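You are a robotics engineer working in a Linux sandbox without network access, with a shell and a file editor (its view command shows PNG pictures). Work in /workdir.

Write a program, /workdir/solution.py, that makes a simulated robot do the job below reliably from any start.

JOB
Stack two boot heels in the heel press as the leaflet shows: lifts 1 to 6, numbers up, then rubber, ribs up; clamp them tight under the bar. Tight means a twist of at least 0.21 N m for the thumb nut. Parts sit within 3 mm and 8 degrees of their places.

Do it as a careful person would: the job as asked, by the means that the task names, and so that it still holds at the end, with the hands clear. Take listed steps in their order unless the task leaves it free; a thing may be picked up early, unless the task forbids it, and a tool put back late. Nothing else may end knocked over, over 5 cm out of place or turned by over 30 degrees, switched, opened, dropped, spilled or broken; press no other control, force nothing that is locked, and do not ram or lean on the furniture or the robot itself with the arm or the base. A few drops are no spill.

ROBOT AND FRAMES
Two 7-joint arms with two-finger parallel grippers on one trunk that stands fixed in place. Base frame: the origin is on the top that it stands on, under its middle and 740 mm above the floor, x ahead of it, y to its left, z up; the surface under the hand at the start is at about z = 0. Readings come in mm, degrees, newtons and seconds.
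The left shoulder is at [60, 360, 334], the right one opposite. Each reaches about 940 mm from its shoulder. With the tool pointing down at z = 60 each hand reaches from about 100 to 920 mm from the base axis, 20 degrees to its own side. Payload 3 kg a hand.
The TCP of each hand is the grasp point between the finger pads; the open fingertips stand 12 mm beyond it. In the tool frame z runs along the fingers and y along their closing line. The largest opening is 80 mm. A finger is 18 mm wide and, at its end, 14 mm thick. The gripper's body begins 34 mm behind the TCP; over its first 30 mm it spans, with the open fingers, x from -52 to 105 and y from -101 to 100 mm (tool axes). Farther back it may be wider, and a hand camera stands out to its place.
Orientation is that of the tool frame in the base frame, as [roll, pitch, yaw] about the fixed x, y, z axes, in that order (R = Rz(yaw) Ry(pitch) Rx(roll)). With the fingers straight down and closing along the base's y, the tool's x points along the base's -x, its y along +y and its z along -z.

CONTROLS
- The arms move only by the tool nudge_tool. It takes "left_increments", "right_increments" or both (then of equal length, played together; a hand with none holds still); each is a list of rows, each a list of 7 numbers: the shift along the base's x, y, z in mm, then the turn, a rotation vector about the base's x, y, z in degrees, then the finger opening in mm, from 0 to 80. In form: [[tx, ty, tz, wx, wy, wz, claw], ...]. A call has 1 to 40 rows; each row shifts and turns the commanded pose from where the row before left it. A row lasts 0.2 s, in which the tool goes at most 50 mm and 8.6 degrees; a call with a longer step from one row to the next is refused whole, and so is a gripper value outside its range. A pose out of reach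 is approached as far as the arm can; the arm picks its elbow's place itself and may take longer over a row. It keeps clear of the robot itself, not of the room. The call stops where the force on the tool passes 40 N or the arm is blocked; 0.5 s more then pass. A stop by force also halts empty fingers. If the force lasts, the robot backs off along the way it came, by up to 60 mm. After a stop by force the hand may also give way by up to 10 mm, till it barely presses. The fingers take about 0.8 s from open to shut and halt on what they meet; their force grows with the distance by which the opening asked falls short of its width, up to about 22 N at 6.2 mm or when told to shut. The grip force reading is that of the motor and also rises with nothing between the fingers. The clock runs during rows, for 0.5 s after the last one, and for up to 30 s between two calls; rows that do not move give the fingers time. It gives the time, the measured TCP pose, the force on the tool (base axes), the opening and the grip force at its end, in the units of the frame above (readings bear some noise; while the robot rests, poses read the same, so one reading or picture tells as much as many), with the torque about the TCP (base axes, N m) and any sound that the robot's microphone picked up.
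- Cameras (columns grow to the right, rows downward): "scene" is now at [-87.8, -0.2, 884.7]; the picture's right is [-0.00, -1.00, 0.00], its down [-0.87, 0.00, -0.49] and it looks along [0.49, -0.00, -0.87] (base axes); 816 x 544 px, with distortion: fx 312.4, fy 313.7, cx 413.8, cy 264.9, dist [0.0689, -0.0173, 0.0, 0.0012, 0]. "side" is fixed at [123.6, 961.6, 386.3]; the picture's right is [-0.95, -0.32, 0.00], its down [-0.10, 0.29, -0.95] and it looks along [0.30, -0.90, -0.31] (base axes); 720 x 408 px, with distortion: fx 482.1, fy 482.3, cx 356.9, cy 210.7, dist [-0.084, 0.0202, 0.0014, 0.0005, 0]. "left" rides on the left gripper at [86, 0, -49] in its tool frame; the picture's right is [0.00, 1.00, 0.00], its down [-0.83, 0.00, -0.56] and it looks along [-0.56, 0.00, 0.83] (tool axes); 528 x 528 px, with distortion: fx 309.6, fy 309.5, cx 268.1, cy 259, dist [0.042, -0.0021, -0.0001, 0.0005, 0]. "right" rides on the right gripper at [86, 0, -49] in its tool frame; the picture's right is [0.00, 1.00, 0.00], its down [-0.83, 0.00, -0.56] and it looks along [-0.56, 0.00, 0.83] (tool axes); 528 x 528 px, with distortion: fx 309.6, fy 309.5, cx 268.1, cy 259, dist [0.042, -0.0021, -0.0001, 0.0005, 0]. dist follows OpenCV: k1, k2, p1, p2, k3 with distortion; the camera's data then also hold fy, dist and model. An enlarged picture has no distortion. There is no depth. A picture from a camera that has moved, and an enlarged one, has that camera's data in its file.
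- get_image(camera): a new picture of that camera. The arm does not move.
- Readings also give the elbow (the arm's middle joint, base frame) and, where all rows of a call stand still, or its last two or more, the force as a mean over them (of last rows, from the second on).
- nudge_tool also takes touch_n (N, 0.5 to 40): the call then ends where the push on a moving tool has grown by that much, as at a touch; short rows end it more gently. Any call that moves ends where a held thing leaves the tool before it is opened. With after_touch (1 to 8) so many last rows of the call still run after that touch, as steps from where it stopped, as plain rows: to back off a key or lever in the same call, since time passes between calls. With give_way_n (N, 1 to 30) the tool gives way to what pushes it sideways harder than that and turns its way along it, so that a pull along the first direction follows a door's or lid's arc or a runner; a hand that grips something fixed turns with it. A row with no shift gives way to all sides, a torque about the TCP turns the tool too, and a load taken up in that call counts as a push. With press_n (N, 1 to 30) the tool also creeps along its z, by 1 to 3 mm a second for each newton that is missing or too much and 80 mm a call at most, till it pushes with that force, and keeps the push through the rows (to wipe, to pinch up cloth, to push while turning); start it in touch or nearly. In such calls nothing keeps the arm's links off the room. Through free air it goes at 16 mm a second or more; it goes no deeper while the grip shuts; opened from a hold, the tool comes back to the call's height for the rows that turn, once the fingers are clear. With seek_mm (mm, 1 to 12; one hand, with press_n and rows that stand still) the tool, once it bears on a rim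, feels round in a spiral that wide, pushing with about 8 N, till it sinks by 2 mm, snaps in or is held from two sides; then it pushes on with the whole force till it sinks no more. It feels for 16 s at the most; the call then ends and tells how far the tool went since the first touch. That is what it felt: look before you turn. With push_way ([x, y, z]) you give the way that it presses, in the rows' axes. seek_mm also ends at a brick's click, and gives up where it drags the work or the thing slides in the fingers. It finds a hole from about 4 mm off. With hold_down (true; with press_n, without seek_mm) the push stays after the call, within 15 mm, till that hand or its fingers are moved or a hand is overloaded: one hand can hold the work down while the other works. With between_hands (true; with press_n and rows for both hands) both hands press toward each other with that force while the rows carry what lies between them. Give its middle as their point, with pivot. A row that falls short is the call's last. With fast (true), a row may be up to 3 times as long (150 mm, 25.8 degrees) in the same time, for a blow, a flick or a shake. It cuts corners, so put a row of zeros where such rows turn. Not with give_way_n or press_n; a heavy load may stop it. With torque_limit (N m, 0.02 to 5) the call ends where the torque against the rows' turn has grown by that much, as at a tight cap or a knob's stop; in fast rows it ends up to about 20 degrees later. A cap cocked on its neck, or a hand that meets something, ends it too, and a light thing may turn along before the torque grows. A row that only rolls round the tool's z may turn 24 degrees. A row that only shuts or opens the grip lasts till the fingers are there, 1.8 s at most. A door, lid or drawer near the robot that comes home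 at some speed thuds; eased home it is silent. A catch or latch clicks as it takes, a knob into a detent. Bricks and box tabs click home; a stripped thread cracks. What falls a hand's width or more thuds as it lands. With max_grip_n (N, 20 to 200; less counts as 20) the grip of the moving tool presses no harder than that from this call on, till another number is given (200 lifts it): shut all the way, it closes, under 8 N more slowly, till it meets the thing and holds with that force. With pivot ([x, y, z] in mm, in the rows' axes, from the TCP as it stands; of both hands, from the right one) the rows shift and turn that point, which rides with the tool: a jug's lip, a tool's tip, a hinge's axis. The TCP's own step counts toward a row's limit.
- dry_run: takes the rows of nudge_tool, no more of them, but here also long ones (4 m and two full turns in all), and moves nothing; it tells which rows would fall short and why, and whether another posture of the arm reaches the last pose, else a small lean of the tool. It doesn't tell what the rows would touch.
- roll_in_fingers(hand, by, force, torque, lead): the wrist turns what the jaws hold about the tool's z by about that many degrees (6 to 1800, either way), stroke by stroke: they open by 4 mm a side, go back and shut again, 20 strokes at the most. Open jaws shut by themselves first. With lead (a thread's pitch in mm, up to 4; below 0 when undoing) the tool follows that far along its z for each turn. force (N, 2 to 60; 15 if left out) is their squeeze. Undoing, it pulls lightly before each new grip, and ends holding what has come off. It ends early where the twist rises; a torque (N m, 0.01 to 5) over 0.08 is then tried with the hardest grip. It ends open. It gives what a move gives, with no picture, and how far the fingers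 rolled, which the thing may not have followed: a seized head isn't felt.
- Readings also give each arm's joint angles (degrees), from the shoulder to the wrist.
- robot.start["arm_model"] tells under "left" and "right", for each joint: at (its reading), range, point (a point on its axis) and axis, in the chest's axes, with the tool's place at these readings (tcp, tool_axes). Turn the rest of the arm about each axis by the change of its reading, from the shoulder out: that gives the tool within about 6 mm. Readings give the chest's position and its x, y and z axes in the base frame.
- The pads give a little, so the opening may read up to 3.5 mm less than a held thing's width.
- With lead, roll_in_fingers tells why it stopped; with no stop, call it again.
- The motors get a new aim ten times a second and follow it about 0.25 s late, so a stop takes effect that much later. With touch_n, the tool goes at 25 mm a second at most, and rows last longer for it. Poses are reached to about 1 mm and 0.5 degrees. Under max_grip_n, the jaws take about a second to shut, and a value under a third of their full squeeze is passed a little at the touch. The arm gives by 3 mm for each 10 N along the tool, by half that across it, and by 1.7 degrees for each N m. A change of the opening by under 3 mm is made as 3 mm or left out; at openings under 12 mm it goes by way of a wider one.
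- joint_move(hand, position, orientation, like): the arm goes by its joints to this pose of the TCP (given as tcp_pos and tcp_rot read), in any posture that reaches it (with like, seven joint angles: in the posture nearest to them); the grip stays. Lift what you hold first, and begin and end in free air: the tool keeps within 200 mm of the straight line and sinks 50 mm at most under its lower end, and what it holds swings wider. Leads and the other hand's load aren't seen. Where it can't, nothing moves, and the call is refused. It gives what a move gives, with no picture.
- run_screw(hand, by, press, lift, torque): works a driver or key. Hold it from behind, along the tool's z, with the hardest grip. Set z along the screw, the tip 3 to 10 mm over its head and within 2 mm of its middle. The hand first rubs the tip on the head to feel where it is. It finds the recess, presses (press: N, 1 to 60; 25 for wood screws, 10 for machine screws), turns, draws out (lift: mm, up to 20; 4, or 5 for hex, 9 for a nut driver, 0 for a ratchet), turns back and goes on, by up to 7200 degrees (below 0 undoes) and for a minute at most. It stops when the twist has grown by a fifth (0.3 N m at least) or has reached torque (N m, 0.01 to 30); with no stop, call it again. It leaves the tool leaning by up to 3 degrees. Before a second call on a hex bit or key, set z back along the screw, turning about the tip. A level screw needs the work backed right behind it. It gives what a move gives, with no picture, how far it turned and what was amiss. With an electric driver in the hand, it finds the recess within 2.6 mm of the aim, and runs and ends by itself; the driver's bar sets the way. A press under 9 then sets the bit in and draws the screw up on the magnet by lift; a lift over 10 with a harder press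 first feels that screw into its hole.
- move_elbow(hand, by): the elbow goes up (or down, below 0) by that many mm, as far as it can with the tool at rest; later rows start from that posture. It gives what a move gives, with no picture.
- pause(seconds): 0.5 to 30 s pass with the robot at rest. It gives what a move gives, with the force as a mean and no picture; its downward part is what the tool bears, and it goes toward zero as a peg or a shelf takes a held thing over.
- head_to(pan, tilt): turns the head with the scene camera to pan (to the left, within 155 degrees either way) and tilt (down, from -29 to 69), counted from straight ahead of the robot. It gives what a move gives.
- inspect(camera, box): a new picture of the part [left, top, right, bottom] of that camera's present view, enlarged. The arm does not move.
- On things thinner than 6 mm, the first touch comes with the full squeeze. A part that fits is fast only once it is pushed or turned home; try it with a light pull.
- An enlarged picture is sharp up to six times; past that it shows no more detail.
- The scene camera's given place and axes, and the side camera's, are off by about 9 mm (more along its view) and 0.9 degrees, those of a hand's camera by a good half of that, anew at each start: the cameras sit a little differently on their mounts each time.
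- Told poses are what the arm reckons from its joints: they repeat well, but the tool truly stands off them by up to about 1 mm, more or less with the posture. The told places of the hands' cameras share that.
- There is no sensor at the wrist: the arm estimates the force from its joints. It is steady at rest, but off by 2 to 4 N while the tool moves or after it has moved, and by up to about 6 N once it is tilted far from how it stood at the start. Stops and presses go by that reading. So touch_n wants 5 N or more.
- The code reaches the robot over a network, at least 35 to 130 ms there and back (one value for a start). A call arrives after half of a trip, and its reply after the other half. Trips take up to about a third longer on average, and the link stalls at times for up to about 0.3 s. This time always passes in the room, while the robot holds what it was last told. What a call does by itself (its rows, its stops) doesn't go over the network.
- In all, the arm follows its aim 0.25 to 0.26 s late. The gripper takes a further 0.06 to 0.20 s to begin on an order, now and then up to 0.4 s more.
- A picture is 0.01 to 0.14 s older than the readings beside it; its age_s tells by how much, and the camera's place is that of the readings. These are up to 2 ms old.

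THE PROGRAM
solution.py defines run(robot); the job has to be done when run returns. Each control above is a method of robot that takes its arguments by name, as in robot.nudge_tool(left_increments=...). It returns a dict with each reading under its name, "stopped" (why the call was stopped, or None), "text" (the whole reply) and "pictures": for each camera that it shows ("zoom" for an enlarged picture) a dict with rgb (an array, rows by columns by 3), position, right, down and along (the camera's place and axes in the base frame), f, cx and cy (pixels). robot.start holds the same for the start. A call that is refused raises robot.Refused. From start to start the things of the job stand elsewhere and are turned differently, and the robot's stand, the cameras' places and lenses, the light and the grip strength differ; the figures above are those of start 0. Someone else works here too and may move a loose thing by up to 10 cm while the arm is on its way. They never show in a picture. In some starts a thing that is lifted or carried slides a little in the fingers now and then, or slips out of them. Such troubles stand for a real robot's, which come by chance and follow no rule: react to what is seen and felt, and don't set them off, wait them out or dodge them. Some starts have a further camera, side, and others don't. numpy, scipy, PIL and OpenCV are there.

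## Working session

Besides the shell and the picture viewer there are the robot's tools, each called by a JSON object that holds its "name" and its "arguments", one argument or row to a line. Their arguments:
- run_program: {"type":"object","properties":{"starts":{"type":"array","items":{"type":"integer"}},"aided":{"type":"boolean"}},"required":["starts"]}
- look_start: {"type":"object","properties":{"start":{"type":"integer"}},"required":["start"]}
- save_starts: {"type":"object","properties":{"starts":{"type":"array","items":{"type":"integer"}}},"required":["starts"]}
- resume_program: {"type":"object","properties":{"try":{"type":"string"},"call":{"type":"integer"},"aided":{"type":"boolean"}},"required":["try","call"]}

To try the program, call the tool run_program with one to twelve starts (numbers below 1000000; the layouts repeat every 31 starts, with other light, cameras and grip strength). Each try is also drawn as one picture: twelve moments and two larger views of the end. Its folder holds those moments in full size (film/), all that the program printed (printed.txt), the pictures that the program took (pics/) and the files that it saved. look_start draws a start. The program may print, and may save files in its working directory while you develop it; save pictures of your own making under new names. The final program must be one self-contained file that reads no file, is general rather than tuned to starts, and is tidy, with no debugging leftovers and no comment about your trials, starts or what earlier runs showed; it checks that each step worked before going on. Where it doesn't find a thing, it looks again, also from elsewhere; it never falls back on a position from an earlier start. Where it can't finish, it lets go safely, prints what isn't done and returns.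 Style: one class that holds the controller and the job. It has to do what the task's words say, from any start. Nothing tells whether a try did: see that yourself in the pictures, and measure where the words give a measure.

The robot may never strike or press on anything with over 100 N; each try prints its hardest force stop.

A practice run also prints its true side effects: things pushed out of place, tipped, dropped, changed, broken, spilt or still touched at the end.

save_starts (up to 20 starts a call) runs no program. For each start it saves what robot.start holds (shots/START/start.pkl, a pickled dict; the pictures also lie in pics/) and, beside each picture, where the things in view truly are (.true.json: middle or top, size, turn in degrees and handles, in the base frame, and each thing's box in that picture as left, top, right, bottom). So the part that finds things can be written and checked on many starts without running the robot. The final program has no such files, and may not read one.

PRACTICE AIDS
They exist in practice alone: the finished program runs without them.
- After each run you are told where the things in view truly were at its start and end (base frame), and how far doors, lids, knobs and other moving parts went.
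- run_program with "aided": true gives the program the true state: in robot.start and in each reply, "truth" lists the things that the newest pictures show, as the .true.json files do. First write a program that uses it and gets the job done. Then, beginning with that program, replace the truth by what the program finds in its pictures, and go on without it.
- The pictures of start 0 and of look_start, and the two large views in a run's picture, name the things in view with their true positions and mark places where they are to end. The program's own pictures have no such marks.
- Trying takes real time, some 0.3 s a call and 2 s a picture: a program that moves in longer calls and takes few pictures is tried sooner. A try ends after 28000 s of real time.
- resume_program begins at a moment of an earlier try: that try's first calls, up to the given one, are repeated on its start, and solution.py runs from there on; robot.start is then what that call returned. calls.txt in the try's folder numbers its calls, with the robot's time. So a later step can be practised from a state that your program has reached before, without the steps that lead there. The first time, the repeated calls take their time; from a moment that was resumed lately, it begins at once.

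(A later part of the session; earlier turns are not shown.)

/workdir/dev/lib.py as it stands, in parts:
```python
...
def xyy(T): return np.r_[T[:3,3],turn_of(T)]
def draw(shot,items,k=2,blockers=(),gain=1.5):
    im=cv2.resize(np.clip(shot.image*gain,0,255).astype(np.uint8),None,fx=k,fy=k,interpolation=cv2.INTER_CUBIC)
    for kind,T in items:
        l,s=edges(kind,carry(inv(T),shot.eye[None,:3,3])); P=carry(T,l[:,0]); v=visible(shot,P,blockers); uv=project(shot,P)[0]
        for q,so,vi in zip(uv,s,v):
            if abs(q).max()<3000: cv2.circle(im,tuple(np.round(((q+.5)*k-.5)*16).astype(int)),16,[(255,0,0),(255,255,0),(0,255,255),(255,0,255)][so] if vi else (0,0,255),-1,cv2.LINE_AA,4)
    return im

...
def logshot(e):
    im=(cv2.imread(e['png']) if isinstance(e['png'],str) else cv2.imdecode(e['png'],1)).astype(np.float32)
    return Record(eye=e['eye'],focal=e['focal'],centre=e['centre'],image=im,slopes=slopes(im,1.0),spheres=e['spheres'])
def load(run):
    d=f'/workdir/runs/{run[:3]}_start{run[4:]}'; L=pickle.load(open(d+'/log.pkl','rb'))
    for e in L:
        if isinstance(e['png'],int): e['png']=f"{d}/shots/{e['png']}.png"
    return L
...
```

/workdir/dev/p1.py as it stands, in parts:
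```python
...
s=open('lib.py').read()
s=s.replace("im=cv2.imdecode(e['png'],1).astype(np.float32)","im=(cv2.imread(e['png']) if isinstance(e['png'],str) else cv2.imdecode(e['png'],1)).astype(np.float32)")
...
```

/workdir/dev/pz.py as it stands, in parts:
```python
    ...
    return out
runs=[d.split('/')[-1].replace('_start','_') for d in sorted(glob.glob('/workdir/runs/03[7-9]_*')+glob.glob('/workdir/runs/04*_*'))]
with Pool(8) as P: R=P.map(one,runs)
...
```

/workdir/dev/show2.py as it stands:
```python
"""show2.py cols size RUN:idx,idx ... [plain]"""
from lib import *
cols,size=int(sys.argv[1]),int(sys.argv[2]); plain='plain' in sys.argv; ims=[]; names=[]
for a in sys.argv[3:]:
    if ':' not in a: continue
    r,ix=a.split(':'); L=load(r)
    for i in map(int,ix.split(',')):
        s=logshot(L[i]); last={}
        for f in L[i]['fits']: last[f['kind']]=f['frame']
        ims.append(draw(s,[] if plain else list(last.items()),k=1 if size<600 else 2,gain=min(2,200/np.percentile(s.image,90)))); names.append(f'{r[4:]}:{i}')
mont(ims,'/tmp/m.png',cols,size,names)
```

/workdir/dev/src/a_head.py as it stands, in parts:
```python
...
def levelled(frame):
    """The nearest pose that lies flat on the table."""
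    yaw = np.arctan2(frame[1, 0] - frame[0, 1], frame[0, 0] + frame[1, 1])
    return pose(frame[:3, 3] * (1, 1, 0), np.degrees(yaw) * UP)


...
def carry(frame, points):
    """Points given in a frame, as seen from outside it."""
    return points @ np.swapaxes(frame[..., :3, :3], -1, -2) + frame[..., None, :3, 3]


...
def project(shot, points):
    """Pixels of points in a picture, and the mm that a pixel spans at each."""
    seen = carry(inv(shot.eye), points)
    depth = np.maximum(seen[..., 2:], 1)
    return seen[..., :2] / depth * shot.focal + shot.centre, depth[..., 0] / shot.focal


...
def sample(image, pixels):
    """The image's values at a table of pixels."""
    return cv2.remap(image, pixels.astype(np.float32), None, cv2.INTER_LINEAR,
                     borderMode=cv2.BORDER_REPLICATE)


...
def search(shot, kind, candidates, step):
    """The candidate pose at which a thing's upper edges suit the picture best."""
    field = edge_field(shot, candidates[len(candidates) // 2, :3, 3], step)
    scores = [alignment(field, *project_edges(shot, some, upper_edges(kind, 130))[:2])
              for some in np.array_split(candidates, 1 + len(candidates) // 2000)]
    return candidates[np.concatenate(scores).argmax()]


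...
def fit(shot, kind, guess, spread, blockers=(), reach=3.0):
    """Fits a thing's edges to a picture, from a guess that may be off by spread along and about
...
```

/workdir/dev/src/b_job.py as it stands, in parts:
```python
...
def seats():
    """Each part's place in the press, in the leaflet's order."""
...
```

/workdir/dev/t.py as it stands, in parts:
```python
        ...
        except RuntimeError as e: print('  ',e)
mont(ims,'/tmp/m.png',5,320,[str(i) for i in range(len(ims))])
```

```bash
cd /workdir/dev; cat ../runs/03[0-9]_*/notes.txt ../runs/04*/notes.txt | grep -B1 "\] thread" | grep -v '^--' | paste - - | python3 -c "
import sys,re,numpy as np
D={}
for l in sys.stdin:
    m=re.search(r'fit#\d+ (.*?) at .*match (\S+) holes (\S+).*thread \[(.*?)\] (\S+) (\S+)',l)
    if not m: continue
    k=m[1]; k='lift' if k.startswith('lift') else k
    z=float(m[4].split()[2])-float(m[6])
    D.setdefault(k,[]).append((float(m[2]),float(m[3]),z))
for k,v in D.items():
    v=np.array(v); ok=v[(v[:,2]<2.8)]
    print(k,len(v),len(ok),'match',np.percentile(ok[:,0],[0,2,10,50]).round(2),'holes',np.percentile(ok[:,1],[0,2,10,25,50]).round(2),'z',np.percentile(ok[:,2],[0,10,50,90,100]).round(1))
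    if k in('rubber','bar'): print(sorted(ok[:,1].tolist())); print('high',v[v[:,2]>=2.8].round(1).tolist())
"; cat ../runs/03[0-9]_*/notes.txt ../runs/04*/notes.txt | grep "seated lift" | awk '{print $(NF-1),$NF}' | python3 -c "
import sys,numpy as np
v=np.loadtxt(sys.stdin); ok=v[v[:,0]>.75]; print(len(v),len(ok),np.sort(ok[:,1])[:20])"
```

```text
lift 268 259 match [0.65 0.7  0.86 0.94] holes [0. 0. 0. 0. 0.] z [-9.6 -0.1  0.4  1.   1.6]
rubber 40 37 match [0.71 0.72 0.85 0.94] holes [0. 0. 0. 0. 0.] z [-2.3 -0.1  0.2  1.5  2.4]
[0.0, 0.0, 0.0, 0.0, 0.0, 0.0, 0.0, 0.0, 0.0, 0.0, 0.0, 0.0, 0.0, 0.0, 0.0, 0.0, 0.0, 0.0, 0.0, 0.0, 0.0, 0.0, 0.0, 0.0, 0.0, 0.0, 0.0, 0.0, 0.0, 0.0, 0.0, 0.0, 0.0, 0.0, 0.0, 0.0, 1.0]
high [[1.0, 0.9, 2.9], [0.9, 0.9, 2.9], [0.9, 0.9, 3.4]]
bar 46 14 match [0.96 0.96 0.97 1.  ] holes [0. 0. 0. 0. 0.] z [0.2 0.3 1.1 1.4 2.3]
[0.0, 0.0, 0.0, 0.0, 0.0, 0.0, 0.0, 0.0, 0.0, 0.0, 0.0, 0.0, 0.0, 0.0]
high [[1.0, 0.9, 28.6], [1.0, 1.0, 28.4], [1.0, 1.0, 27.9], [1.0, 1.0, 28.1], [0.7, 0.0, 15.2], [0.6, 0.0, 14.2], [1.0, 1.0, 27.7], [1.0, 1.0, 27.7], [0.9, 0.9, 23.1], [1.0, 1.0, 27.0], [1.0, 0.8, 27.7], [1.0, 1.0, 27.5], [1.0, 0.9, 27.3], [1.0, 1.0, 27.3], [1.0, 1.0, 28.9], [1.0, 0.9, 28.8], [1.0, 1.0, 28.8], [1.0, 0.9, 29.1], [1.0, 1.0, 27.7], [1.0, 1.0, 27.7], [1.0, 1.0, 27.5], [1.0, 1.0, 27.5], [1.0, 0.0, 4.3], [1.0, 0.0, 4.8], [1.0, 0.0, 4.7], [1.0, 0.7, 29.3], [1.0, 1.0, 27.6], [1.0, 0.0, 4.7], [1.0, 0.0, 5.3], [1.0, 0.0, 5.2], [0.7, 0.0, 4.3], [0.9, 0.0, 3.4]]
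252 250 [0.12 0.12 0.15 0.19 0.19 0.19 0.19 0.23 0.27 0.27 0.27 0.27 0.31 0.31
 0.31 0.31 0.31 0.31 0.31 0.35]Traceback (most recent call last):
  File "<string>", line 12, in <module>
    print(k,len(v),len(ok),'match',np.percentile(ok[:,0],[0,2,10,50]).round(2),'holes',np.percentile(ok[:,1],[0,2,10,25,50]).round(2),'z',np.percentile(ok[:,2],[0,10,50,90,100]).round(1))
                                   ~~~~~~~~~~~~~^^^^^^^^^^^^^^^^^^^^^
    return _quantile_unchecked(
        a, q, axis, out, overwrite_input, method, keepdims, weights)
    return _ureduce(a,
                    func=_quantile_ureduce_func,
    ...<5 lines>...
                    overwrite_input=overwrite_input,
                    method=method)
    r = func(a, **kwargs)
    result = _quantile(arr,
                       quantiles=q,
    ...<2 lines>...
                       out=out,
                       weights=wgt)
    slices_having_nans = np.isnan(arr[-1, ...])
                                  ~~~^^^^^^^^^
IndexError: index -1 is out of bounds for axis 0 with size 0
```

```bash
cd /workdir/dev; cat > rb.py <<'E'
from lib import *
import re
ims=[];names=[]
for d in sorted(glob.glob('/workdir/runs/03[0-9]_*')+glob.glob('/workdir/runs/04*_*')):
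    run=d.split('/')[-1].replace('_start','_')
    try: t=open(d+'/notes.txt').read(); L=load(run)
    except Exception: continue
    for m in re.finditer(r'fit#(\d+) rubber .*\n.*thread \[(.*?)\]',t):
        e=L[int(m[1])]; s=logshot(e); f=[f for f in e['fits'] if f['kind']=='rubber'][-1]
        g=fit(s,'rubber',f['guess'],np.full(6,.5),reach=1)
        x,y=np.meshgrid(np.arange(-24,24,.3),np.arange(-24,2,.3))
        im=sample(s.image,project(s,carry(g.frame,np.dstack([x,y,0*x+5])))[0])
        im=np.clip(im*1.8,0,255).astype(np.uint8).copy()
        cv2.putText(im,f"{run} z{float(m[2].split()[2]):.1f} h{g.holes:.2f}",(2,82),0,.38,(255,255,0),1)
        ims.append(im)
while len(ims)%6: ims.append(ims[0]*0)
cv2.imwrite('/tmp/m.png',np.vstack([np.hstack(ims[i:i+6]) for i in range(0,len(ims),6)])[...,::-1])
E
python3 rb.py
```

```text
(no output)
```

View /tmp/m.png

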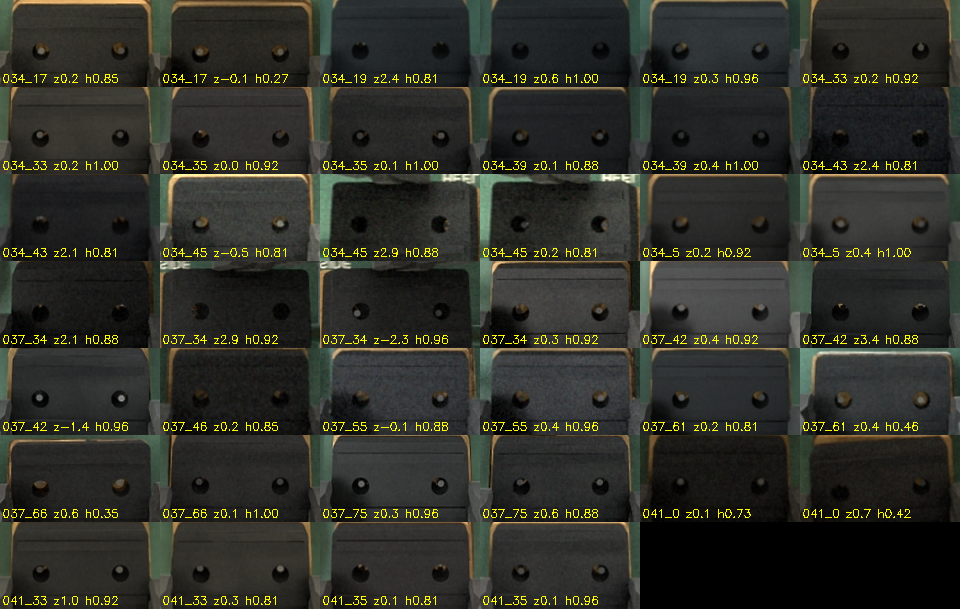

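```bash
cd /workdir/runs; for r in 034_start43 037_start34 034_start19; do echo $r; grep -n -B4 -A4 -E "\] thread \[.* 2\.[0-9]+ *\]" $r/notes.txt | grep -E "rubber|thread|nudge" | cut -c1-170 | head -22; done; grep -h "rubber" 034_start43/printed.txt | head
```

```text
034_start43
690-[388]     nudge l t891 [257.1  55.3  82.3] q [ 41   8  11 153  28  36  28]  F [-1.1  1.5  1.2] w 39.50 
691-[389]     nudge l t893 [256.4  55.3  75.8] q [ 41   9  11 153  29  35  28]  F [-1.   1.5  1.5] w 39.50 stopped in row 5 (left hand): the force on the tool changed by 
692-[390]   fit#120 rubber at [258.3  54.9  57.7] d [-0.  -0.  -0.1  0.3  0.  -0. ] seen 1.00 match 0.97 holes 0.00
693:[390] thread [-0.13 -0.69  2.36] 0.97 0.00
694-[391]     nudge l t895 [256.4  55.3  75.8] q [ 41   9  11 153  29  35  28]  F [-1.1  1.8  1.1] w 49.40 
695-[392]     nudge l t897 [256.6  55.3 135. ] q [ 41  -2  11 153  26  45  32]  F [-1.5  0.8  1.3] w 49.40 
697-[393]   fit#121 rubber at [257.   54.9  56.2] d [-0.4 -2.2  0.5 -0.7 -0.9 -0.6] seen 1.00 match 0.86 holes 0.19
720-[409]     nudge r t930 [253.7 138.8  84.1] q [ 53  27  12 122  21  44  45]  F [-0.2 -0.8 -0.5] w 39.50 
721-[410]     nudge r t932 [254.1 139.   76.8] q [ 53  28  12 122  21  44  45]  F [-0.4 -2.5  5.2] w 39.50 
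722-[411]   fit#125 rubber at [255.4 138.8  57.8] d [-0.1 -0.1  0.2  0.2 -0.  -0.1] seen 1.00 match 0.95 holes 0.00
723:[411] thread [0.05 0.   2.1 ] 0.95 0.00
724-[412]     nudge r t934 [254.2 139.1  76.8] q [ 53  28  12 122  21  44  45]  F [ 0.5 -0.6 -0.3] w 49.40 
725-[413]     nudge r t936 [254.1 139.3 135.3] q [ 52  20  12 122  20  50  47]  F [ 0.6 -0.6 -1.4] w 49.40 
727-[414]   fit#126 rubber at [256.2 139.1  54.8] d [-0.3  0.4 -0.5  2.1  0.1  0.6] seen 1.00 match 0.96 holes 0.88
037_start34
686-[384]     nudge r t679 [224.7 245.7  83.2] q [ 56  39  16 103  14  49  58]  F [ 0.8 -0.2  0. ] w 39.20 
687-[385]     nudge r t680 [224.6 246.   76.7] q [ 56  40  16 102  14  48  58]  F [-0.8 -1.2  4.6] w 39.20 
688-[386]     nudge r t682 [224.8 246.4  76.6] q [ 56  40  16 102  14  49  58]  F [-1.3 -3.1 11.4] w 39.20 
689-[387]   fit#104 rubber at [225.3 246.8  58.2] d [-0.1 -0.6 -0.1  0.5  0.1 -0.2] seen 1.00 match 0.96 holes 1.00
690:[387] thread [-0.82  0.09  2.12] 0.96 0.00
691-[388]     nudge r t683 [224.1 244.4  84.5] q [ 55  38  16 103  14  49  59]  F [ 1.5  0.9 -1.3] w 39.20 
693-[389]     nudge r t685 [224.5 244.9 134.9] q [ 55  33  17 103  14  54  60]  F [1.  0.2 0. ] w 39.20 
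736-[421]     nudge r t735 [225.6 247.5  82.9] q [  51   35   20  122  -23    5 -183]  F [-1.   0.7  0.6] w 40.30 
737-[422]     nudge r t737 [225.8 247.1  77.4] q [  51   35   20  122  -24    5 -182]  F [-0.6  0.2  0.3] w 40.30 stopped in row 6 (right hand): the force on the tool cha
738-[423]   fit#117 rubber at [226.2 245.   59. ] d [-0.   0.2 -0.1 -0.  -0.1  0.1] seen 0.99 match 0.89 holes 0.92
739:[423] thread [0.14 0.12 2.93] 0.89 0.00
740-[424]     nudge r t738 [225.5 247.1  89.4] q [  50   34   21  122  -24    6 -183]  F [-1.   0.3 -0.9] w 40.30 
741-[425]   fit#118 rubber at [226.2 244.8  71. ] d [ 0.2  0.5 -0.1  0.  -0.2  0.1] seen 0.97 match 0.91 holes 0.88
743-[426]     nudge r t740 [225.5 247.6  84. ] q [  50   35   21  122  -24    5 -182]  F [-0.2  0.4 -0.7] w 40.30 
034_start19
553-[354]     nudge r t696 [220.2 253.6  83.1] q [ 62  37  11 105  24  43  66]  F [ 0.3 -0.2 -1. ] w 39.60 
554-[355]     nudge r t698 [220.1 253.6  76.5] q [ 62  38  11 105  24  42  66]  F [0.6 0.4 1.2] w 39.60 stopped in row 6 (right hand): the force on the tool changed by as
555-[356]   fit#89 rubber at [219.9 253.5  58.2] d [ 0.2 -0.6 -0.1  0.4  0.  -0.1] seen 1.00 match 0.96 holes 0.00
556:[356] thread [-0.05 -0.04  2.37] 0.96 0.00
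557-[357]     nudge r t700 [220.  253.4  88.5] q [ 62  36  11 106  24  44  67]  F [ 1.9 -0.1 -1.7] w 39.60 
558-[358]   fit#90 rubber at [220.3 253.5  70.2] d [-0.2 -0.2 -0.   0.  -0.  -0. ] seen 1.00 match 0.95 holes 0.88
560-[359]     nudge r t702 [220.5 252.9  83.5] q [ 61  37  11 106  24  43  66]  F [-0.6  0.2  0.9] w 39.60 
```

```bash
cd /workdir/dev; cat > cf.py <<'E'
from lib import *
import re
from multiprocessing import Pool
def one(d):
    run=d.split('/')[-1].replace('_start','_'); out=[]
    try: t=open(d+'/notes.txt').read(); L=load(run)
    except Exception: return out
    for m in re.finditer(r'fit#(\d+) (lift \d|rubber|bar) at .*\n.*seated',t):
        e=L[int(m[1])]; s=logshot(e); f=[f for f in e['fits'] if f['kind']==m[2]][-1]
        p=[q for q in e['fits'] if q['kind']=='press']
        if not p: continue
        p=p[-1]; used=p['frame'] if p['match']>.7 and p['seen']>.14 else p['guess']
        g=fit(s,'press',levelled(p['guess']),(2,2,0,0,0,1),p['blockers'])
        press=g.frame if g.match>.7 and g.seen>.14 else levelled(p['guess'])
        seat=min((x for x in seats() if x.kind==m[2]),key=lambda x:norm((press@x.frame-f['guess'])[:3,3]))
        place=press@seat.frame
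        a=fit(s,m[2],place,(1,1,2,2,2,2),reach=2)
        b=fit(s,m[2],place,(2,2,4,2,2,2),reach=4)
        out.append((run,int(m[1]),m[2],xyy(inv(place)@a.frame),a.match,a.holes,xyy(inv(place)@b.frame),b.match,b.holes))
    return out
with Pool(2) as P: R=sum(P.map(one,sorted(glob.glob('/workdir/runs/03[4-9]_*')+glob.glob('/workdir/runs/04*_*'))),[])
for k in ('lift','rubber','bar'):
    X=[r for r in R if r[2].startswith(k)]
    print(k,len(X),'a z',np.percentile([r[3][2] for r in X],[0,2,50,98,100]),'b z',np.percentile([r[6][2] for r in X],[0,2,50,98,100]))
    for r in X:
        if max(r[3][2],r[6][2])>1.5 or max(norm(r[3][:2]),norm(r[6][:2]))>1.6 or min(r[4],r[7])<.8 or k=='rubber' and r[5]<.5: print(' ',r[0],r[1],r[2],r[3].round(1),round(r[4],2),round(r[5],2),'|',r[6].round(1),round(r[7],2),round(r[8],2))
E
python3 cf.py
```

```text
lift 252 a z [-1.08 -0.6   0.6   4.18  4.97] b z [-1.2  -0.65  1.09  6.74 10.47]
  034_10 43 lift 2 [-0.3 -0.5  1.6  1.  -0.4  0.3] 0.99 0.62 | [-0.3 -0.5  1.8  0.9 -0.5  0.3] 0.99 0.65
  034_10 56 lift 3 [-0.2 -1.5  3.2  4.6 -0.6  0.2] 0.97 0.12 | [-0.2 -1.7  3.9  4.  -0.8  0. ] 0.97 0.08
  034_10 61 lift 3 [ 0.5 -0.9  0.9  2.1 -0.   0.3] 0.97 0.46 | [-0.1 -1.2  4.   1.5  1.   0.6] 0.98 0.58
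  034_17 64 lift 2 [ 0.2 -0.2  1.8  2.4 -0.1 -0.1] 0.98 0.46 | [ 0.2 -0.2  2.   2.3 -0.2 -0.1] 0.98 0.42
  034_17 69 lift 2 [ 0.3 -0.4  1.8  2.2  0.1  0.3] 0.98 0.46 | [ 0.3 -0.5  2.   2.   0.   0.3] 0.98 0.46
  034_17 74 lift 3 [ 0.3 -0.5  3.5  1.7  0.3 -0.4] 0.98 0.73 | [ 0.3 -0.6  3.8  1.5  0.2 -0.4] 0.98 0.73
  034_17 81 lift 3 [ 0.2 -0.5  3.2  1.4 -0.1 -0.3] 0.96 0.62 | [ 0.2 -0.5  3.8  1.4 -0.1 -0.3] 0.99 0.62
  034_17 98 lift 5 [-0.1 -0.7  3.8  1.1 -0.5 -0.5] 0.95 0.69 | [ 0.  -1.1  5.   0.2 -0.5 -0.7] 0.97 0.73
  034_17 103 lift 5 [ 0.1 -0.1  0.1  1.1 -0.1 -0. ] 0.94 0.81 | [ 0.5 -0.5  8.8  1.1 -0.3  0. ] 0.99 0.73
  034_19 44 lift 3 [ 0.2 -1.2  2.6  2.3 -0.3 -0.6] 1.0 0.69 | [ 0.2 -1.3  2.9  2.  -0.5 -0.6] 1.0 0.73
  034_19 51 lift 3 [-0.1 -0.4  2.6  1.4 -0.6  0.1] 0.99 0.42 | [-0.1 -0.5  2.7  1.3 -0.6  0.1] 0.99 0.42
  034_19 68 lift 5 [ 0.3 -1.1  2.4  1.3  1.4  1. ] 0.94 0.27 | [-0.  -2.   4.4 -0.8 -0.3  0.4] 0.95 0.19
  034_19 73 lift 5 [ 0.6 -0.7  4.2  1.  -0.2 -0. ] 0.97 0.92 | [ 0.5 -0.8  4.8  0.5 -0.4 -0.1] 0.99 0.85
  034_33 38 lift 2 [ 0.6 -0.   1.6 -0.3  0.1 -0.7] 1.0 0.81 | [ 0.6 -0.   1.7 -0.3  0.1 -0.7] 1.0 0.77
  034_33 43 lift 3 [-0.3 -1.4  3.3  3.   0.2  0.2] 0.99 0.5 | [-0.3 -1.6  3.6  2.7  0.2  0.2] 0.99 0.46
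  034_33 48 lift 3 [ 0.5 -1.5  3.8  3.2 -0.3  0.1] 0.97 0.38 | [ 0.5 -1.7  4.3  3.2 -0.4 -0.2] 0.99 0.35
  034_33 53 lift 4 [-0.1  0.   0.5  1.3  0.1  0.1] 0.98 0.77 | [-0.1 -2.4  4.4  5.  -0.  -0.2] 0.98 0.27
  034_33 58 lift 4 [-0.4  0.   0.6  0.3 -0.1 -0. ] 1.0 0.69 | [-0.4 -1.6  2.6  2.5  0.3 -0. ] 0.98 0.27
  034_33 63 lift 5 [-0.2 -0.3  1.3 -0.7  0.2  0.1] 0.98 0.73 | [-0.2 -2.7  4.4  1.   0.6  0.2] 0.98 0.15
  034_33 68 lift 5 [-0.7 -1.2  3.1  0.6 -0.4  0.2] 0.98 0.85 | [-0.7 -1.4  3.5  0.2 -0.3  0.3] 0.97 0.88
  034_33 78 lift 6 [-0.   0.1  0.2 -0.4 -0.1  0.2] 0.99 1.0 | [-0.  -2.2  2.9  2.5 -0.2  0.2] 0.93 0.04
  034_35 23 lift 1 [ 0.2  0.1  0.3 -0.2  0.6 -0.1] 0.93 0.88 | [ 1.3  0.2  1.9 -0.6  1.2 -0.1] 0.93 0.85
  034_35 43 lift 3 [ 0.2 -0.9  2.1  3.1  0.7  0.2] 0.94 0.31 | [-0.6 -1.3  4.8  2.5  0.2  0.1] 0.97 0.31
  034_35 53 lift 4 [-0.   0.6  0.4  1.8  0.1 -0. ] 0.98 0.81 | [-0.2 -2.2  5.7  4.  -1.  -0. ] 0.95 0.12
  034_35 65 lift 5 [-0.8  0.2  1.3  2.1  1.  -0.2] 0.97 0.73 | [-0.8 -1.3  5.2 -1.7  0.2 -0.4] 1.0 0.58
  034_35 70 lift 5 [ 0.2  0.1  1.   3.6 -0.1 -0.1] 0.8 0.81 | [ 0.6 -4.2 10.5  3.6  0.3 -0. ] 1.0 0.08
  034_35 75 lift 6 [ 0.2 -1.1  1.8  3.2  0.1 -0.2] 0.99 0.31 | [ 0.2 -1.3  2.2  2.8  0.  -0.3] 0.98 0.35
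  034_35 80 lift 6 [-0.1 -1.3  2.1  2.6 -0.3 -0.5] 1.0 0.27 | [-0.1 -1.7  2.9  2.1 -0.7 -0.1] 0.99 0.19
  034_39 33 lift 2 [-0.2 -0.6  1.3  0.  -0.1  0.3] 0.99 0.81 | [-0.2 -0.7  1.5 -0.2 -0.1  0.3] 0.99 0.81
  034_39 43 lift 3 [-0.5 -0.6  3.2  2.1  0.4  0.5] 0.98 0.46 | [-0.5 -0.7  3.5  1.8  0.4  0.5] 0.98 0.46
  034_39 48 lift 3 [-0.1 -1.3  2.7 -0.  -0.   0.5] 0.99 0.46 | [-0.1 -1.5  3.1 -0.4 -0.   0.5] 0.99 0.5
  034_39 63 lift 5 [-0.1 -1.8  3.1  0.7 -0.6 -0.1] 0.92 0.35 | [-0.  -2.2  4.  -0.3 -0.3 -0. ] 0.99 0.38
  034_39 68 lift 5 [-0.8 -0.6  3.5  0.3 -0.9  0.3] 0.92 0.54 | [-1.  -0.6  5.1  1.   0.1  0.6] 0.91 0.54
  034_39 73 lift 6 [-0.5 -0.1  1.4  2.   1.5 -1.9] 0.96 0.65 | [-0.6 -1.1  2.8  1.7 -0.5 -0. ] 0.98 0.27
  034_43 46 lift 3 [-0.4 -0.3  1.6 -0.1  0.3  0.2] 0.96 0.77 | [-0.5 -0.7  2.4  0.8  0.1  0.2] 0.96 0.77
  034_43 87 lift 4 [ 0.  -1.6  3.6  2.4  0.3  0.1] 1.0 0.27 | [ 0.  -1.7  4.   2.1  0.4  0.1] 1.0 0.23
  034_43 92 lift 5 [ 0.5 -0.4  1.4  0.9  0.6  0.3] 0.94 0.65 | [-0.1 -1.5  4.8 -1.9  0.1 -0.2] 0.98 0.62
  034_43 97 lift 5 [ 0.4 -0.2  0.6  2.5  0.3 -0. ] 0.81 0.73 | [ 0.1 -2.5  5.6 -2.3 -0.3  0. ] 0.93 0.5
  034_43 102 lift 6 [ 0.1 -0.1  0.7  1.2  0.2  0.5] 0.94 1.0 | [ 0.1 -0.9  2.   0.5 -0.4  1.2] 0.86 0.85
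  034_43 116 lift 6 [ 0.  -1.7  2.5  3.   0.2  0.2] 0.99 0.15 | [ 0.  -2.   3.1  2.4  0.2  0.2] 0.99 0.15
  034_45 44 lift 2 [ 0.4 -1.2  1.9  3.1  0.5  0.1] 0.99 0.27 | [ 0.4 -1.2  2.1  2.9  0.6  0.1] 0.99 0.27
  034_45 49 lift 3 [ 0.3 -0.3 -0.3 -0.3  0.4  0.1] 0.88 0.85 | [ 4.7  0.8  6.5 -1.4  4.6 -0.8] 0.93 0.42
  034_45 54 lift 3 [-2.5  0.2  4.7 -1.4 -1.1  0.2] 0.91 0.46 | [-3.3  0.3  5.7 -1.5 -4.4  0.7] 0.96 0.15
  034_45 79 lift 5 [ 0.1 -2.6  4.3  1.7  1.   0. ] 0.99 0.19 | [ 0.1 -3.   5.2  0.9  1.   0.1] 1.0 0.23
  034_45 84 lift 5 [-0.2 -1.2  3.1 -0.6 -0.3 -0. ] 0.98 0.62 | [-0.1 -1.4  3.7 -1.1 -0.4 -0.1] 0.97 0.58
  034_45 96 lift 6 [-0.   0.1  0.7  1.5 -0.1  0.5] 1.0 1.0 | [-0.  -0.4  1.6  1.3  0.2  0.3] 0.98 0.77
  034_5 36 lift 1 [-0.  -0.2  1.2  0.7  0.   0. ] 0.97 0.65 | [-0.  -0.4  1.6  0.2 -0.1  0.1] 0.98 0.65
  034_5 46 lift 2 [-0.2 -0.6  1.2 -0.7  0.2  1. ] 0.94 0.81 | [-0.3 -0.8  1.6 -1.  -0.   1.2] 0.94 0.85
  034_5 51 lift 3 [-0.6 -0.9  1.7  0.9 -0.5 -0.5] 0.99 0.81 | [-0.6 -1.   2.   0.6 -0.5 -0.4] 0.99 0.81
  034_5 56 lift 3 [-0.3 -1.2  3.8  1.8 -0.4  0.2] 0.99 0.23 | [-0.4 -1.3  4.3  2.5 -0.6  0.6] 1.0 0.15
  034_5 72 lift 5 [ 0.  -1.6  3.   1.2  1.4  0.1] 0.99 0.27 | [ 0.  -1.9  3.5  0.7  1.5  0.1] 0.99 0.27
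  037_34 33 lift 1 [ 1.1  0.3 -0.   0.3  0.5 -0.2] 0.73 0.85 | [ 1.3  0.3  0.2  0.3  0.3 -0.2] 0.73 0.85
  037_34 49 lift 2 [ 0.4 -0.7  1.5  0.8  0.4 -0.3] 0.99 0.58 | [ 0.4 -0.7  1.6  0.8  0.4 -0.3] 0.99 0.58
  037_34 54 lift 3 [-0.2 -1.1  2.4  3.   0.7  0.2] 0.99 0.38 | [-0.2 -1.3  3.2  2.6  0.4  0.1] 1.0 0.38
  037_34 61 lift 3 [-0.3 -0.8  3.  -1.5  1.2  0.4] 0.97 0.81 | [-0.2 -1.3  3.9  3.1  0.6  0. ] 1.0 0.35
  037_34 78 lift 5 [ 0.4  0.1  0.2 -0.2  0.4  0.3] 0.95 0.81 | [ 0.1 -1.8  4.3 -0.6 -0.9 -0.3] 0.99 0.46
  037_34 87 lift 5 [ 0.2 -0.8  0.7  1.5 -0.2  0.5] 0.99 0.42 | [-0.8 -1.1  5.1  0.8  1.1  0.7] 0.9 0.62
  037_34 99 lift 6 [ 0.2 -0.1  0.4  0.2 -0.1 -0.2] 0.73 0.96 | [ 0.2 -0.5  1.1 -0.5 -0.4  0.2] 0.8 1.0
  037_42 45 lift 3 [0.7 0.2 2.6 0.1 0.8 0.1] 1.0 0.73 | [ 0.7  0.1  2.8 -0.1  0.7  0.1] 1.0 0.73
  037_42 50 lift 3 [-0.   0.4  0.2 -0.3  0.4 -0.2] 0.97 0.85 | [-3.5  1.3  5.6 -1.2 -4.6  0.5] 0.96 0.15
  037_42 67 lift 5 [-0.3 -1.3  2.1  1.8  0.1  0.3] 0.97 0.46 | [-0.3 -1.8  3.2  0.7 -0.2  0.1] 0.99 0.46
  037_42 72 lift 5 [ 0.5 -0.9  3.5 -1.1 -0.  -0.7] 0.87 0.69 | [ 0.5 -1.1  4.3 -1.9  0.  -0.7] 0.88 0.69
  037_42 82 lift 6 [-0.1 -1.2  1.6  3.3  0.6  0.1] 0.99 0.12 | [-0.1 -1.4  2.   3.   0.7  0. ] 0.98 0.15
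  037_46 45 lift 3 [ 0.  -1.   3.2  2.5 -0.3 -0.1] 0.99 0.54 | [-0.1 -1.3  4.1  1.5 -0.4 -0.4] 0.99 0.62
  037_46 50 lift 3 [-0.5 -0.9  4.1  2.9  0.3  0.4] 0.99 0.31 | [-0.5 -1.   4.5  2.5  0.3  0.4] 0.99 0.31
  037_46 65 lift 5 [-0.1 -0.4  3.4  1.1  0.   0.3] 0.87 0.62 | [-0.2 -0.8  4.4  0.2 -0.1  0.3] 0.91 0.62
  037_46 70 lift 5 [-2.1  0.4  2.9 -1.  -3.5  1. ] 0.86 0.46 | [-3.8  0.9  6.7 -1.4 -0.3  0.7] 0.98 0.38
  037_55 43 lift 2 [-0.3 -0.5  1.5  0.6  0.2 -0.4] 1.0 0.5 | [-0.3 -0.5  1.6  0.5  0.3 -0.4] 1.0 0.5
  037_55 48 lift 3 [-0.1 -1.2  2.7  1.5 -0.1  0.1] 0.95 0.58 | [-0.  -1.4  3.4  0.9  0.   0.1] 0.99 0.54
  037_55 55 lift 3 [-0.2 -0.1  3.   0.1  0.9  0. ] 1.0 0.69 | [-0.2 -0.1  3.2  0.   0.9  0. ] 1.0 0.65
  037_55 72 lift 5 [-0.3 -1.1  2.8 -0.2 -0.5 -0.2] 0.94 0.65 | [ 0.1 -1.8  4.9 -2.   0.2 -0.3] 0.98 0.62
  037_55 79 lift 5 [-0.2 -0.9  5.   1.1  0.4  0.1] 0.97 0.69 | [-0.2 -1.   5.5  1.   0.4  0.1] 0.97 0.73
  037_61 53 lift 2 [ 0.3 -0.5  2.1  2.2  0.  -0. ] 0.98 0.54 | [ 0.3 -0.5  2.3  2.3 -0.1 -0.1] 0.98 0.5
  037_61 60 lift 3 [-0.4  0.2  1.2  1.1 -0.1  0.2] 0.97 0.65 | [-0.4 -0.5  2.4  0.7  0.3 -0.1] 0.99 0.38
  037_61 67 lift 3 [ 0.2 -0.   3.1  0.5  0.4  0.5] 0.99 0.65 | [ 0.2 -0.1  3.4  0.3  0.4  0.5] 0.99 0.65
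  037_61 72 lift 4 [ 0.2  0.  -0.3  0.9  0.2 -0.1] 0.95 0.81 | [ 0.1 -1.8  2.4  4.4 -0.4  0.2] 0.99 0.23
  037_61 89 lift 5 [ 0.3  0.1  0.2  1.1 -0.  -0.2] 0.98 0.81 | [-0.3 -0.2  2.8  0.1  0.6 -0. ] 0.94 0.88
  037_61 96 lift 6 [-0.1 -0.3  0.5  1.2  0.   0. ] 0.98 1.0 | [-0.1 -1.3  2.2  0.5 -0.2  0. ] 0.99 0.69
  037_66 23 lift 1 [ 0.  -0.3 -0.1  0.3 -0.   0.3] 0.93 0.88 | [ 1.3 -0.2  1.6 -0.5  1.5  0. ] 0.94 0.69
  037_66 52 lift 3 [-0.1 -1.1  3.9  2.8  0.1 -0. ] 0.98 0.73 | [-0.1 -1.2  4.2  2.5  0.  -0.1] 0.98 0.73
  037_66 57 lift 3 [-0.6 -0.3  1.  -0.   0.1  0. ] 0.96 0.88 | [-3.7  0.2  6.6 -1.9  1.4  0.1] 0.95 0.65
  037_66 85 lift 5 [ 0.2 -1.1  4.3 -2.3 -0.5  0.2] 0.99 0.65 | [ 0.2 -1.3  4.9 -2.8 -0.7  0.2] 0.99 0.77
  037_66 104 lift 6 [ 0.1 -1.1  2.   2.1 -0.6  0.1] 0.99 0.46 | [ 0.1 -1.2  2.4  1.8 -0.8  0.1] 0.98 0.42
  037_75 56 lift 3 [ 0.  -0.7  2.6  2.1 -0.1 -0.1] 0.97 0.73 | [ 0.1 -0.8  3.2  2.1 -0.1 -0.1] 0.96 0.77
  037_75 70 lift 3 [-0.3  0.4  0.5 -0.2  0.6 -0. ] 0.94 0.81 | [-3.1  1.   5.7 -2.4  0.8  0.2] 0.98 0.42
  037_75 80 lift 4 [ 0.4 -1.   1.4  1.4 -0.1 -0.6] 0.97 0.69 | [ 0.4 -2.3  3.2  2.9 -0.3 -0.4] 0.98 0.15
  037_75 85 lift 5 [ 0.3 -1.1  1.3  1.6  0.2  0.2] 0.98 0.35 | [-0.4 -2.1  4.4 -0.6  0.1  0.1] 0.99 0.58
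  037_75 90 lift 5 [-0.1 -1.5  3.   0.9  0.4 -0. ] 0.94 0.35 | [-0.1 -1.9  3.8  0.1  0.5 -0.4] 0.97 0.46
  037_75 100 lift 6 [ 0.2  0.3  0.4  0.4 -0.3  0.6] 0.98 1.0 | [ 0.3 -1.5  3.   1.1  0.6  0.2] 0.99 0.38
  039_33 74 lift 2 [-0.1 -0.1  2.  -0.   0.4 -0.2] 1.0 0.69 | [-0.1 -0.2  2.1 -0.2  0.5 -0.2] 0.99 0.69
  040_0 55 lift 3 [-0.3 -1.1  3.1  2.6 -0.1  0.1] 0.96 0.69 | [-0.4 -1.2  3.8  2.   0.1  0.2] 0.96 0.77
  040_0 72 lift 3 [ 0.2 -0.5  0.4  0.1  0.2 -0.2] 0.84 0.92 | [-5.2  0.6  7.5 -2.  -2.   0.2] 0.88 0.04
  040_33 39 lift 1 [-0.1 -0.9  1.6  1.4  0.6  0.5] 0.99 0.62 | [-0.1 -1.   1.9  1.2  0.6  0.5] 0.99 0.62
  040_33 66 lift 3 [-0.4 -1.4  4.2 -0.3 -0.6  0.3] 0.99 0.38 | [-0.4 -1.9  5.   3.  -0.3  0.1] 0.99 0.08
  040_33 71 lift 3 [ 0.3 -1.   2.1  1.6 -0.1 -0.1] 0.99 0.62 | [ 0.3 -1.   2.3  1.4 -0.2 -0.1] 0.99 0.62
  040_35 46 lift 2 [-0.3 -0.7  1.3 -0.6  0.9 -1. ] 0.86 0.77 | [-0.4 -1.4  2.5  3.1  0.  -0.1] 0.99 0.35
  041_0 54 lift 3 [-0.3 -1.5  4.   3.6  0.2 -0. ] 0.99 0.15 | [-0.3 -1.7  4.5  3.1  0.4 -0.2] 0.98 0.15
  041_0 83 lift 3 [ 0.2 -0.7  3.3  0.4 -0.2  0.7] 0.94 0.62 | [ 0.2 -0.8  3.7  0.1 -0.2  0.7] 0.95 0.62
  041_0 112 lift 5 [-0.2 -1.7  2.7  1.2 -0.7 -0.6] 0.94 0.19 | [ 0.  -2.7  5.  -1.1  1.2 -0.1] 0.99 0.42
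  041_0 117 lift 5 [-2.2 -0.4  2.1 -0.2 -4.2  0.4] 0.86 0.38 | [-4.9  0.4  7.8 -1.5 -0.1  0.3] 0.92 0.27
  041_33 74 lift 2 [ 0.3  0.   1.7  0.1 -0.4  0. ] 0.82 0.77 | [ 0.3 -0.2  2.2 -0.3 -0.2 -0.2] 0.92 0.77
  041_33 79 lift 3 [ 0.1 -1.3  3.2  0.4 -0.   0.3] 0.99 0.5 | [ 0.1 -1.4  3.6  0.2  0.1  0.3] 0.98 0.58
  041_33 84 lift 3 [ 0.3 -1.   2.9  1.  -0.9  0.5] 0.98 0.62 | [ 0.3 -1.7  4.3  2.2 -0.2 -0.5] 0.98 0.31
  041_33 106 lift 4 [-0.   0.1  0.4 -0.  -0.2  0.7] 1.0 0.85 | [-0.  -1.6  2.4  2.2  0.5  0.7] 0.99 0.19
  041_33 111 lift 5 [-0.5 -1.8  2.7  1.9 -0.6  0.2] 1.0 0.19 | [-0.5 -2.1  3.4  1.4 -0.7  0.2] 1.0 0.19
  041_33 116 lift 5 [ 0.1 -0.9  3.6  0.3  0.4  0.7] 0.99 0.69 | [ 0.1 -1.4  4.6 -0.3  0.9 -0.2] 0.94 0.73
  041_33 134 lift 6 [-0.1 -0.8  1.8  0.9  0.3 -0. ] 0.99 0.73 | [-0.1 -0.9  2.1  0.6  0.4 -0. ] 0.99 0.69
  041_33 139 lift 6 [ 0.1  0.   0.2 -0.5 -0.   0.2] 0.99 1.0 | [ 0.1 -2.2  2.9  2.3  0.1  0.2] 0.99 0.19
  041_35 54 lift 2 [-0.  -1.   1.9  2.7  0.1  0.2] 1.0 0.46 | [ 0.  -1.1  2.   2.5  0.   0.2] 1.0 0.46
  041_35 76 lift 3 [-0.2 -0.6  1.5  2.1  0.5  0.1] 0.98 0.54 | [-0.1 -0.7  1.9  1.8  0.6  0.2] 0.98 0.58
  041_35 86 lift 4 [ 0.4  0.3  0.9  1.3  0.2 -0.2] 0.97 0.85 | [ 0.5 -0.9  3.3 -1.   0.1 -0.1] 1.0 0.77
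  041_35 118 lift 5 [ 0.3 -1.2  4.   0.5 -0.2 -0.3] 0.93 0.77 | [ 0.4 -3.1  7.5  3.5 -0.5 -0.1] 0.94 0.15
  041_35 148 lift 5 [-0.4  0.1  0.7  2.2 -0.  -0.5] 0.95 0.73 | [ 0.2 -1.4  5.1 -1.9  0.3 -0. ] 0.98 0.54
  041_35 153 lift 6 [-0.1 -0.5  1.8  1.8 -1.2  1.9] 0.96 0.73 | [ 0.  -1.4  3.3  1.7  0.9  0.2] 1.0 0.46
rubber 35 a z [-1.71 -1.62 -0.66  2.05  2.11] b z [-1.95 -1.83  0.25  3.68  5.42]
  034_33 83 rubber [-0.1  0.2 -1.1  0.7 -0.6 -0.5] 0.96 1.0 | [ 0.1 -2.4  2.2  1.4  0.3  0.3] 0.84 0.5
  034_35 85 rubber [-0.5 -1.4  2.   1.3  0.1 -0.3] 0.95 0.65 | [-0.5 -1.7  2.8  0.7 -0.2 -0.1] 0.95 0.62
  034_39 85 rubber [-0.3 -1.3  0.4  1.6 -0.6  1.2] 0.93 0.62 | [-0.3 -1.7  0.7  3.5  0.1 -0.3] 0.99 0.46
  034_43 121 rubber [-0.4 -2.2  0.3 -0.8 -0.9 -0.6] 0.84 0.19 | [-0.1 -5.4  5.4  0.   1.1  0.2] 0.97 0.42
  034_43 126 rubber [-0.3  0.6 -1.   2.   0.1  0.5] 0.96 0.88 | [-0.3 -0.  -0.3  2.3  0.4 -0.5] 0.78 0.85
  034_45 101 rubber [-0.1 -0.1 -1.5  1.2  0.1  0.1] 0.93 1.0 | [ 0.5 -1.   1.6 -0.9 -0.4  0.1] 0.8 0.96
  037_66 130 rubber [-0.1 -0.5 -0.5 -0.1  0.3 -0.2] 0.95 1.0 | [-0.2 -2.6  2.3  1.1  0.8  0.4] 0.93 0.5
  037_75 105 rubber [ 0.1 -1.2  0.5  2.6 -0.2  0. ] 0.99 0.62 | [ 0.2 -1.7  1.6  1.6  0.2  0.5] 0.99 0.65
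  037_75 110 rubber [-0.2 -1.1  1.1  1.   0.5 -0. ] 0.96 0.96 | [-0.4 -1.8  2.4  0.2 -0.   0.9] 0.93 0.81
  041_0 154 rubber [ 0.2  0.4 -0.7  1.8 -0.1 -0.3] 0.97 0.81 | [ 0.2 -0.2  0.2  1.6  0.2 -0.3] 0.71 0.5
  041_33 153 rubber [-0.4 -1.5 -0.3  2.7  0.1 -0.2] 0.99 0.58 | [-0.4 -1.6 -0.   2.4  0.2 -0.2] 0.99 0.5
  041_35 163 rubber [-0.2 -1.7  2.1 -2.5 -0.1 -0.5] 0.96 0.08 | [-0.2 -2.3  2.9 -1.  -0.9  2.4] 0.83 0.15
  041_35 168 rubber [ 0.2 -0.2 -1.   1.   0.5  0.2] 0.99 1.0 | [ 0.1 -1.9  1.9 -0.4  0.3 -0.5] 0.79 0.73
bar 18 a z [-1.04 -0.88  0.66  1.79  2.02] b z [-0.33 -0.17  0.71  3.18  3.99]
  041_0 163 bar [-0.5 -1.  -1.   0.7  1.8  0.7] 0.26 0.31 | [-0.4 -1.6  0.2  0.1  0.9  0.1] 0.27 0.27
  041_0 175 bar [ 0.1 -0.4 -0.6  0.5  0.3 -0.2] 0.21 0.27 | [ 0.1 -1.2 -0.3  0.1  0.3  0.3] 0.14 0.31
  041_0 212 bar [-0.4  0.7  2.  -0.1 -0.8  0. ] 0.8 0.46 | [ 0.8  0.5  4.  -0.2 -2.  -0.1] 0.94 0.46
  041_33 162 bar [ 0.8 -0.1  1.4  0.1 -1.4 -0.4] 0.21 0.23 | [ 2.5 -1.5  1.6  0.3 -1.5  1.1] 0.18 0.27
```

```bash
cd /workdir/dev; python3 show2.py 3 340 034_43:121,126 034_35:85 plain; tail -3 ../runs/034_start43/printed.txt; grep -E "TROUBLE|seated (bar|nut)" ../runs/034_start43/notes.txt | tail -8
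```

```text
Both heels are stacked and clamped.
placed 17
calls 897 pictures 204 real 3321
[230] TROUBLE the lift 4 does not go on
[254] TROUBLE a finger met something beside the lift 4
[340] TROUBLE the lift 6 is no longer where it lay
[462] TROUBLE the bar does not go on
[498] seated bar [-0.08 -0.47  1.22] [ 0.55 -0.29  0.06] 0.98 0.62
[516] seated nut [-0.47  0.85 -0.65] [-0.24  0.07  0.  ] 0.95 1.00
[519] TROUBLE the nut has shifted
[550] seated nut [-0.31  0.17 -0.52] [0.11 0.16 0.  ] 0.97 0.92
```

View /tmp/m.png

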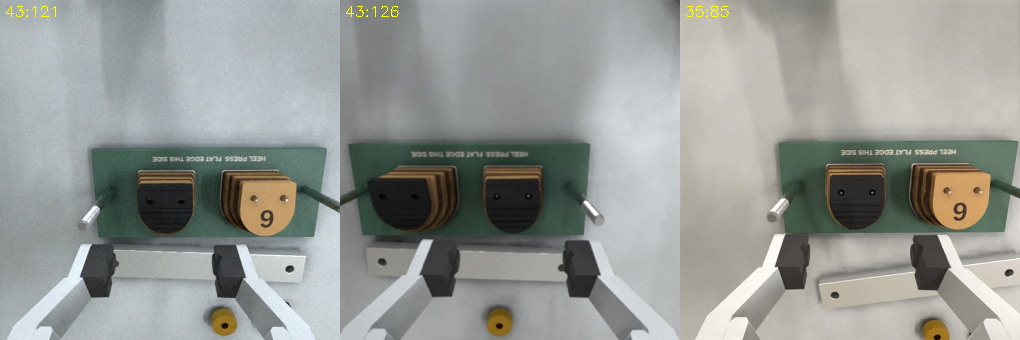

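```bash
cd /workdir/dev; cat ed.py; grep -n "placed\|askew" src/*.py e16.py t.py pt.py 2>/dev/null | cut -c1-170
```

```text
class Ed:
    def __init__(s,p): s.p='/workdir/dev/src/'+p; s.s=open(s.p).read()
    def rep(s,a,b,n=1):
        assert s.s.count(a)>=1,('missing',a)
        assert n==0 or s.s.count(a)==n,('count',s.s.count(a),a)
        s.s=s.s.replace(a,b)
    def between(s,a,b,new):
        i=s.s.index(a); j=s.s.index(b,i) if b else len(s.s)
        s.s=s.s[:i]+new+s.s[j:]
    def save(s): compile(s.s,s.p,'exec'); open(s.p,'w').write(s.s)
src/a_head.py:54:def askew(frame):
src/b_job.py:68:    """Ways to take a thing that lies askew by two opposite points of its rim, with the fingertips
src/b_job.py:126:        self.seats, self.loose, self.placed, self.shunned = list(seats()), [], [], []
src/b_job.py:167:                + [body(seat.kind, self.place_of(seat)) for seat in self.placed if seat is not apart_from])
src/b_job.py:318:        if askew(thing.frame):
src/b_job.py:336:        """How to lift a part that lies askew or hemmed in, and lay it on a free place."""
src/b_job.py:589:        stacks = [body(seat.kind, guess @ inv(self.press) @ self.place_of(seat)) for seat in self.placed]
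src/b_job.py:592:        for seat in (seat for seat in self.placed if seat.kind == "bar"):
src/b_job.py:681:        strays = [thing for thing in self.loose if askew(thing.frame)]
src/b_job.py:682:        blockers = (self.fixtures()[:2] + [body(seat.kind, self.place_of(seat)) for seat in self.placed]
src/b_job.py:685:        self.loose = [thing for thing in self.loose if thing.kind == "bar" or askew(thing.frame)
src/b_job.py:710:                self.loose.append(Record(kind=kind, frame=frame if askew(frame) else levelled(frame)))
src/b_job.py:715:        known = [thing.kind for thing in self.loose + self.placed]
src/b_job.py:782:        if not askew(frame):
src/b_job.py:968:        self.placed.append(seat)
src/b_job.py:975:        self.placed.pop()
src/b_job.py:991:        thing = max(things, key=lambda thing: (askew(thing.frame), seat.side * (inv(self.press) @ thing.frame)[0, 3]))
src/b_job.py:1148:                if any(seat is other for other in self.placed): continue #DEV
src/b_job.py:1155:            undone = [seat.kind for seat in self.seats[len(self.placed):]]
src/z_dev.py:13:    pickle.dump((COUNT[0], state), open(f"state_{len(job.placed):02d}.pkl", "wb"))
src/z_dev.py:14:    say("checkpoint", len(job.placed))
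src/z_dev.py:57:        print("placed", len(job.placed))
```

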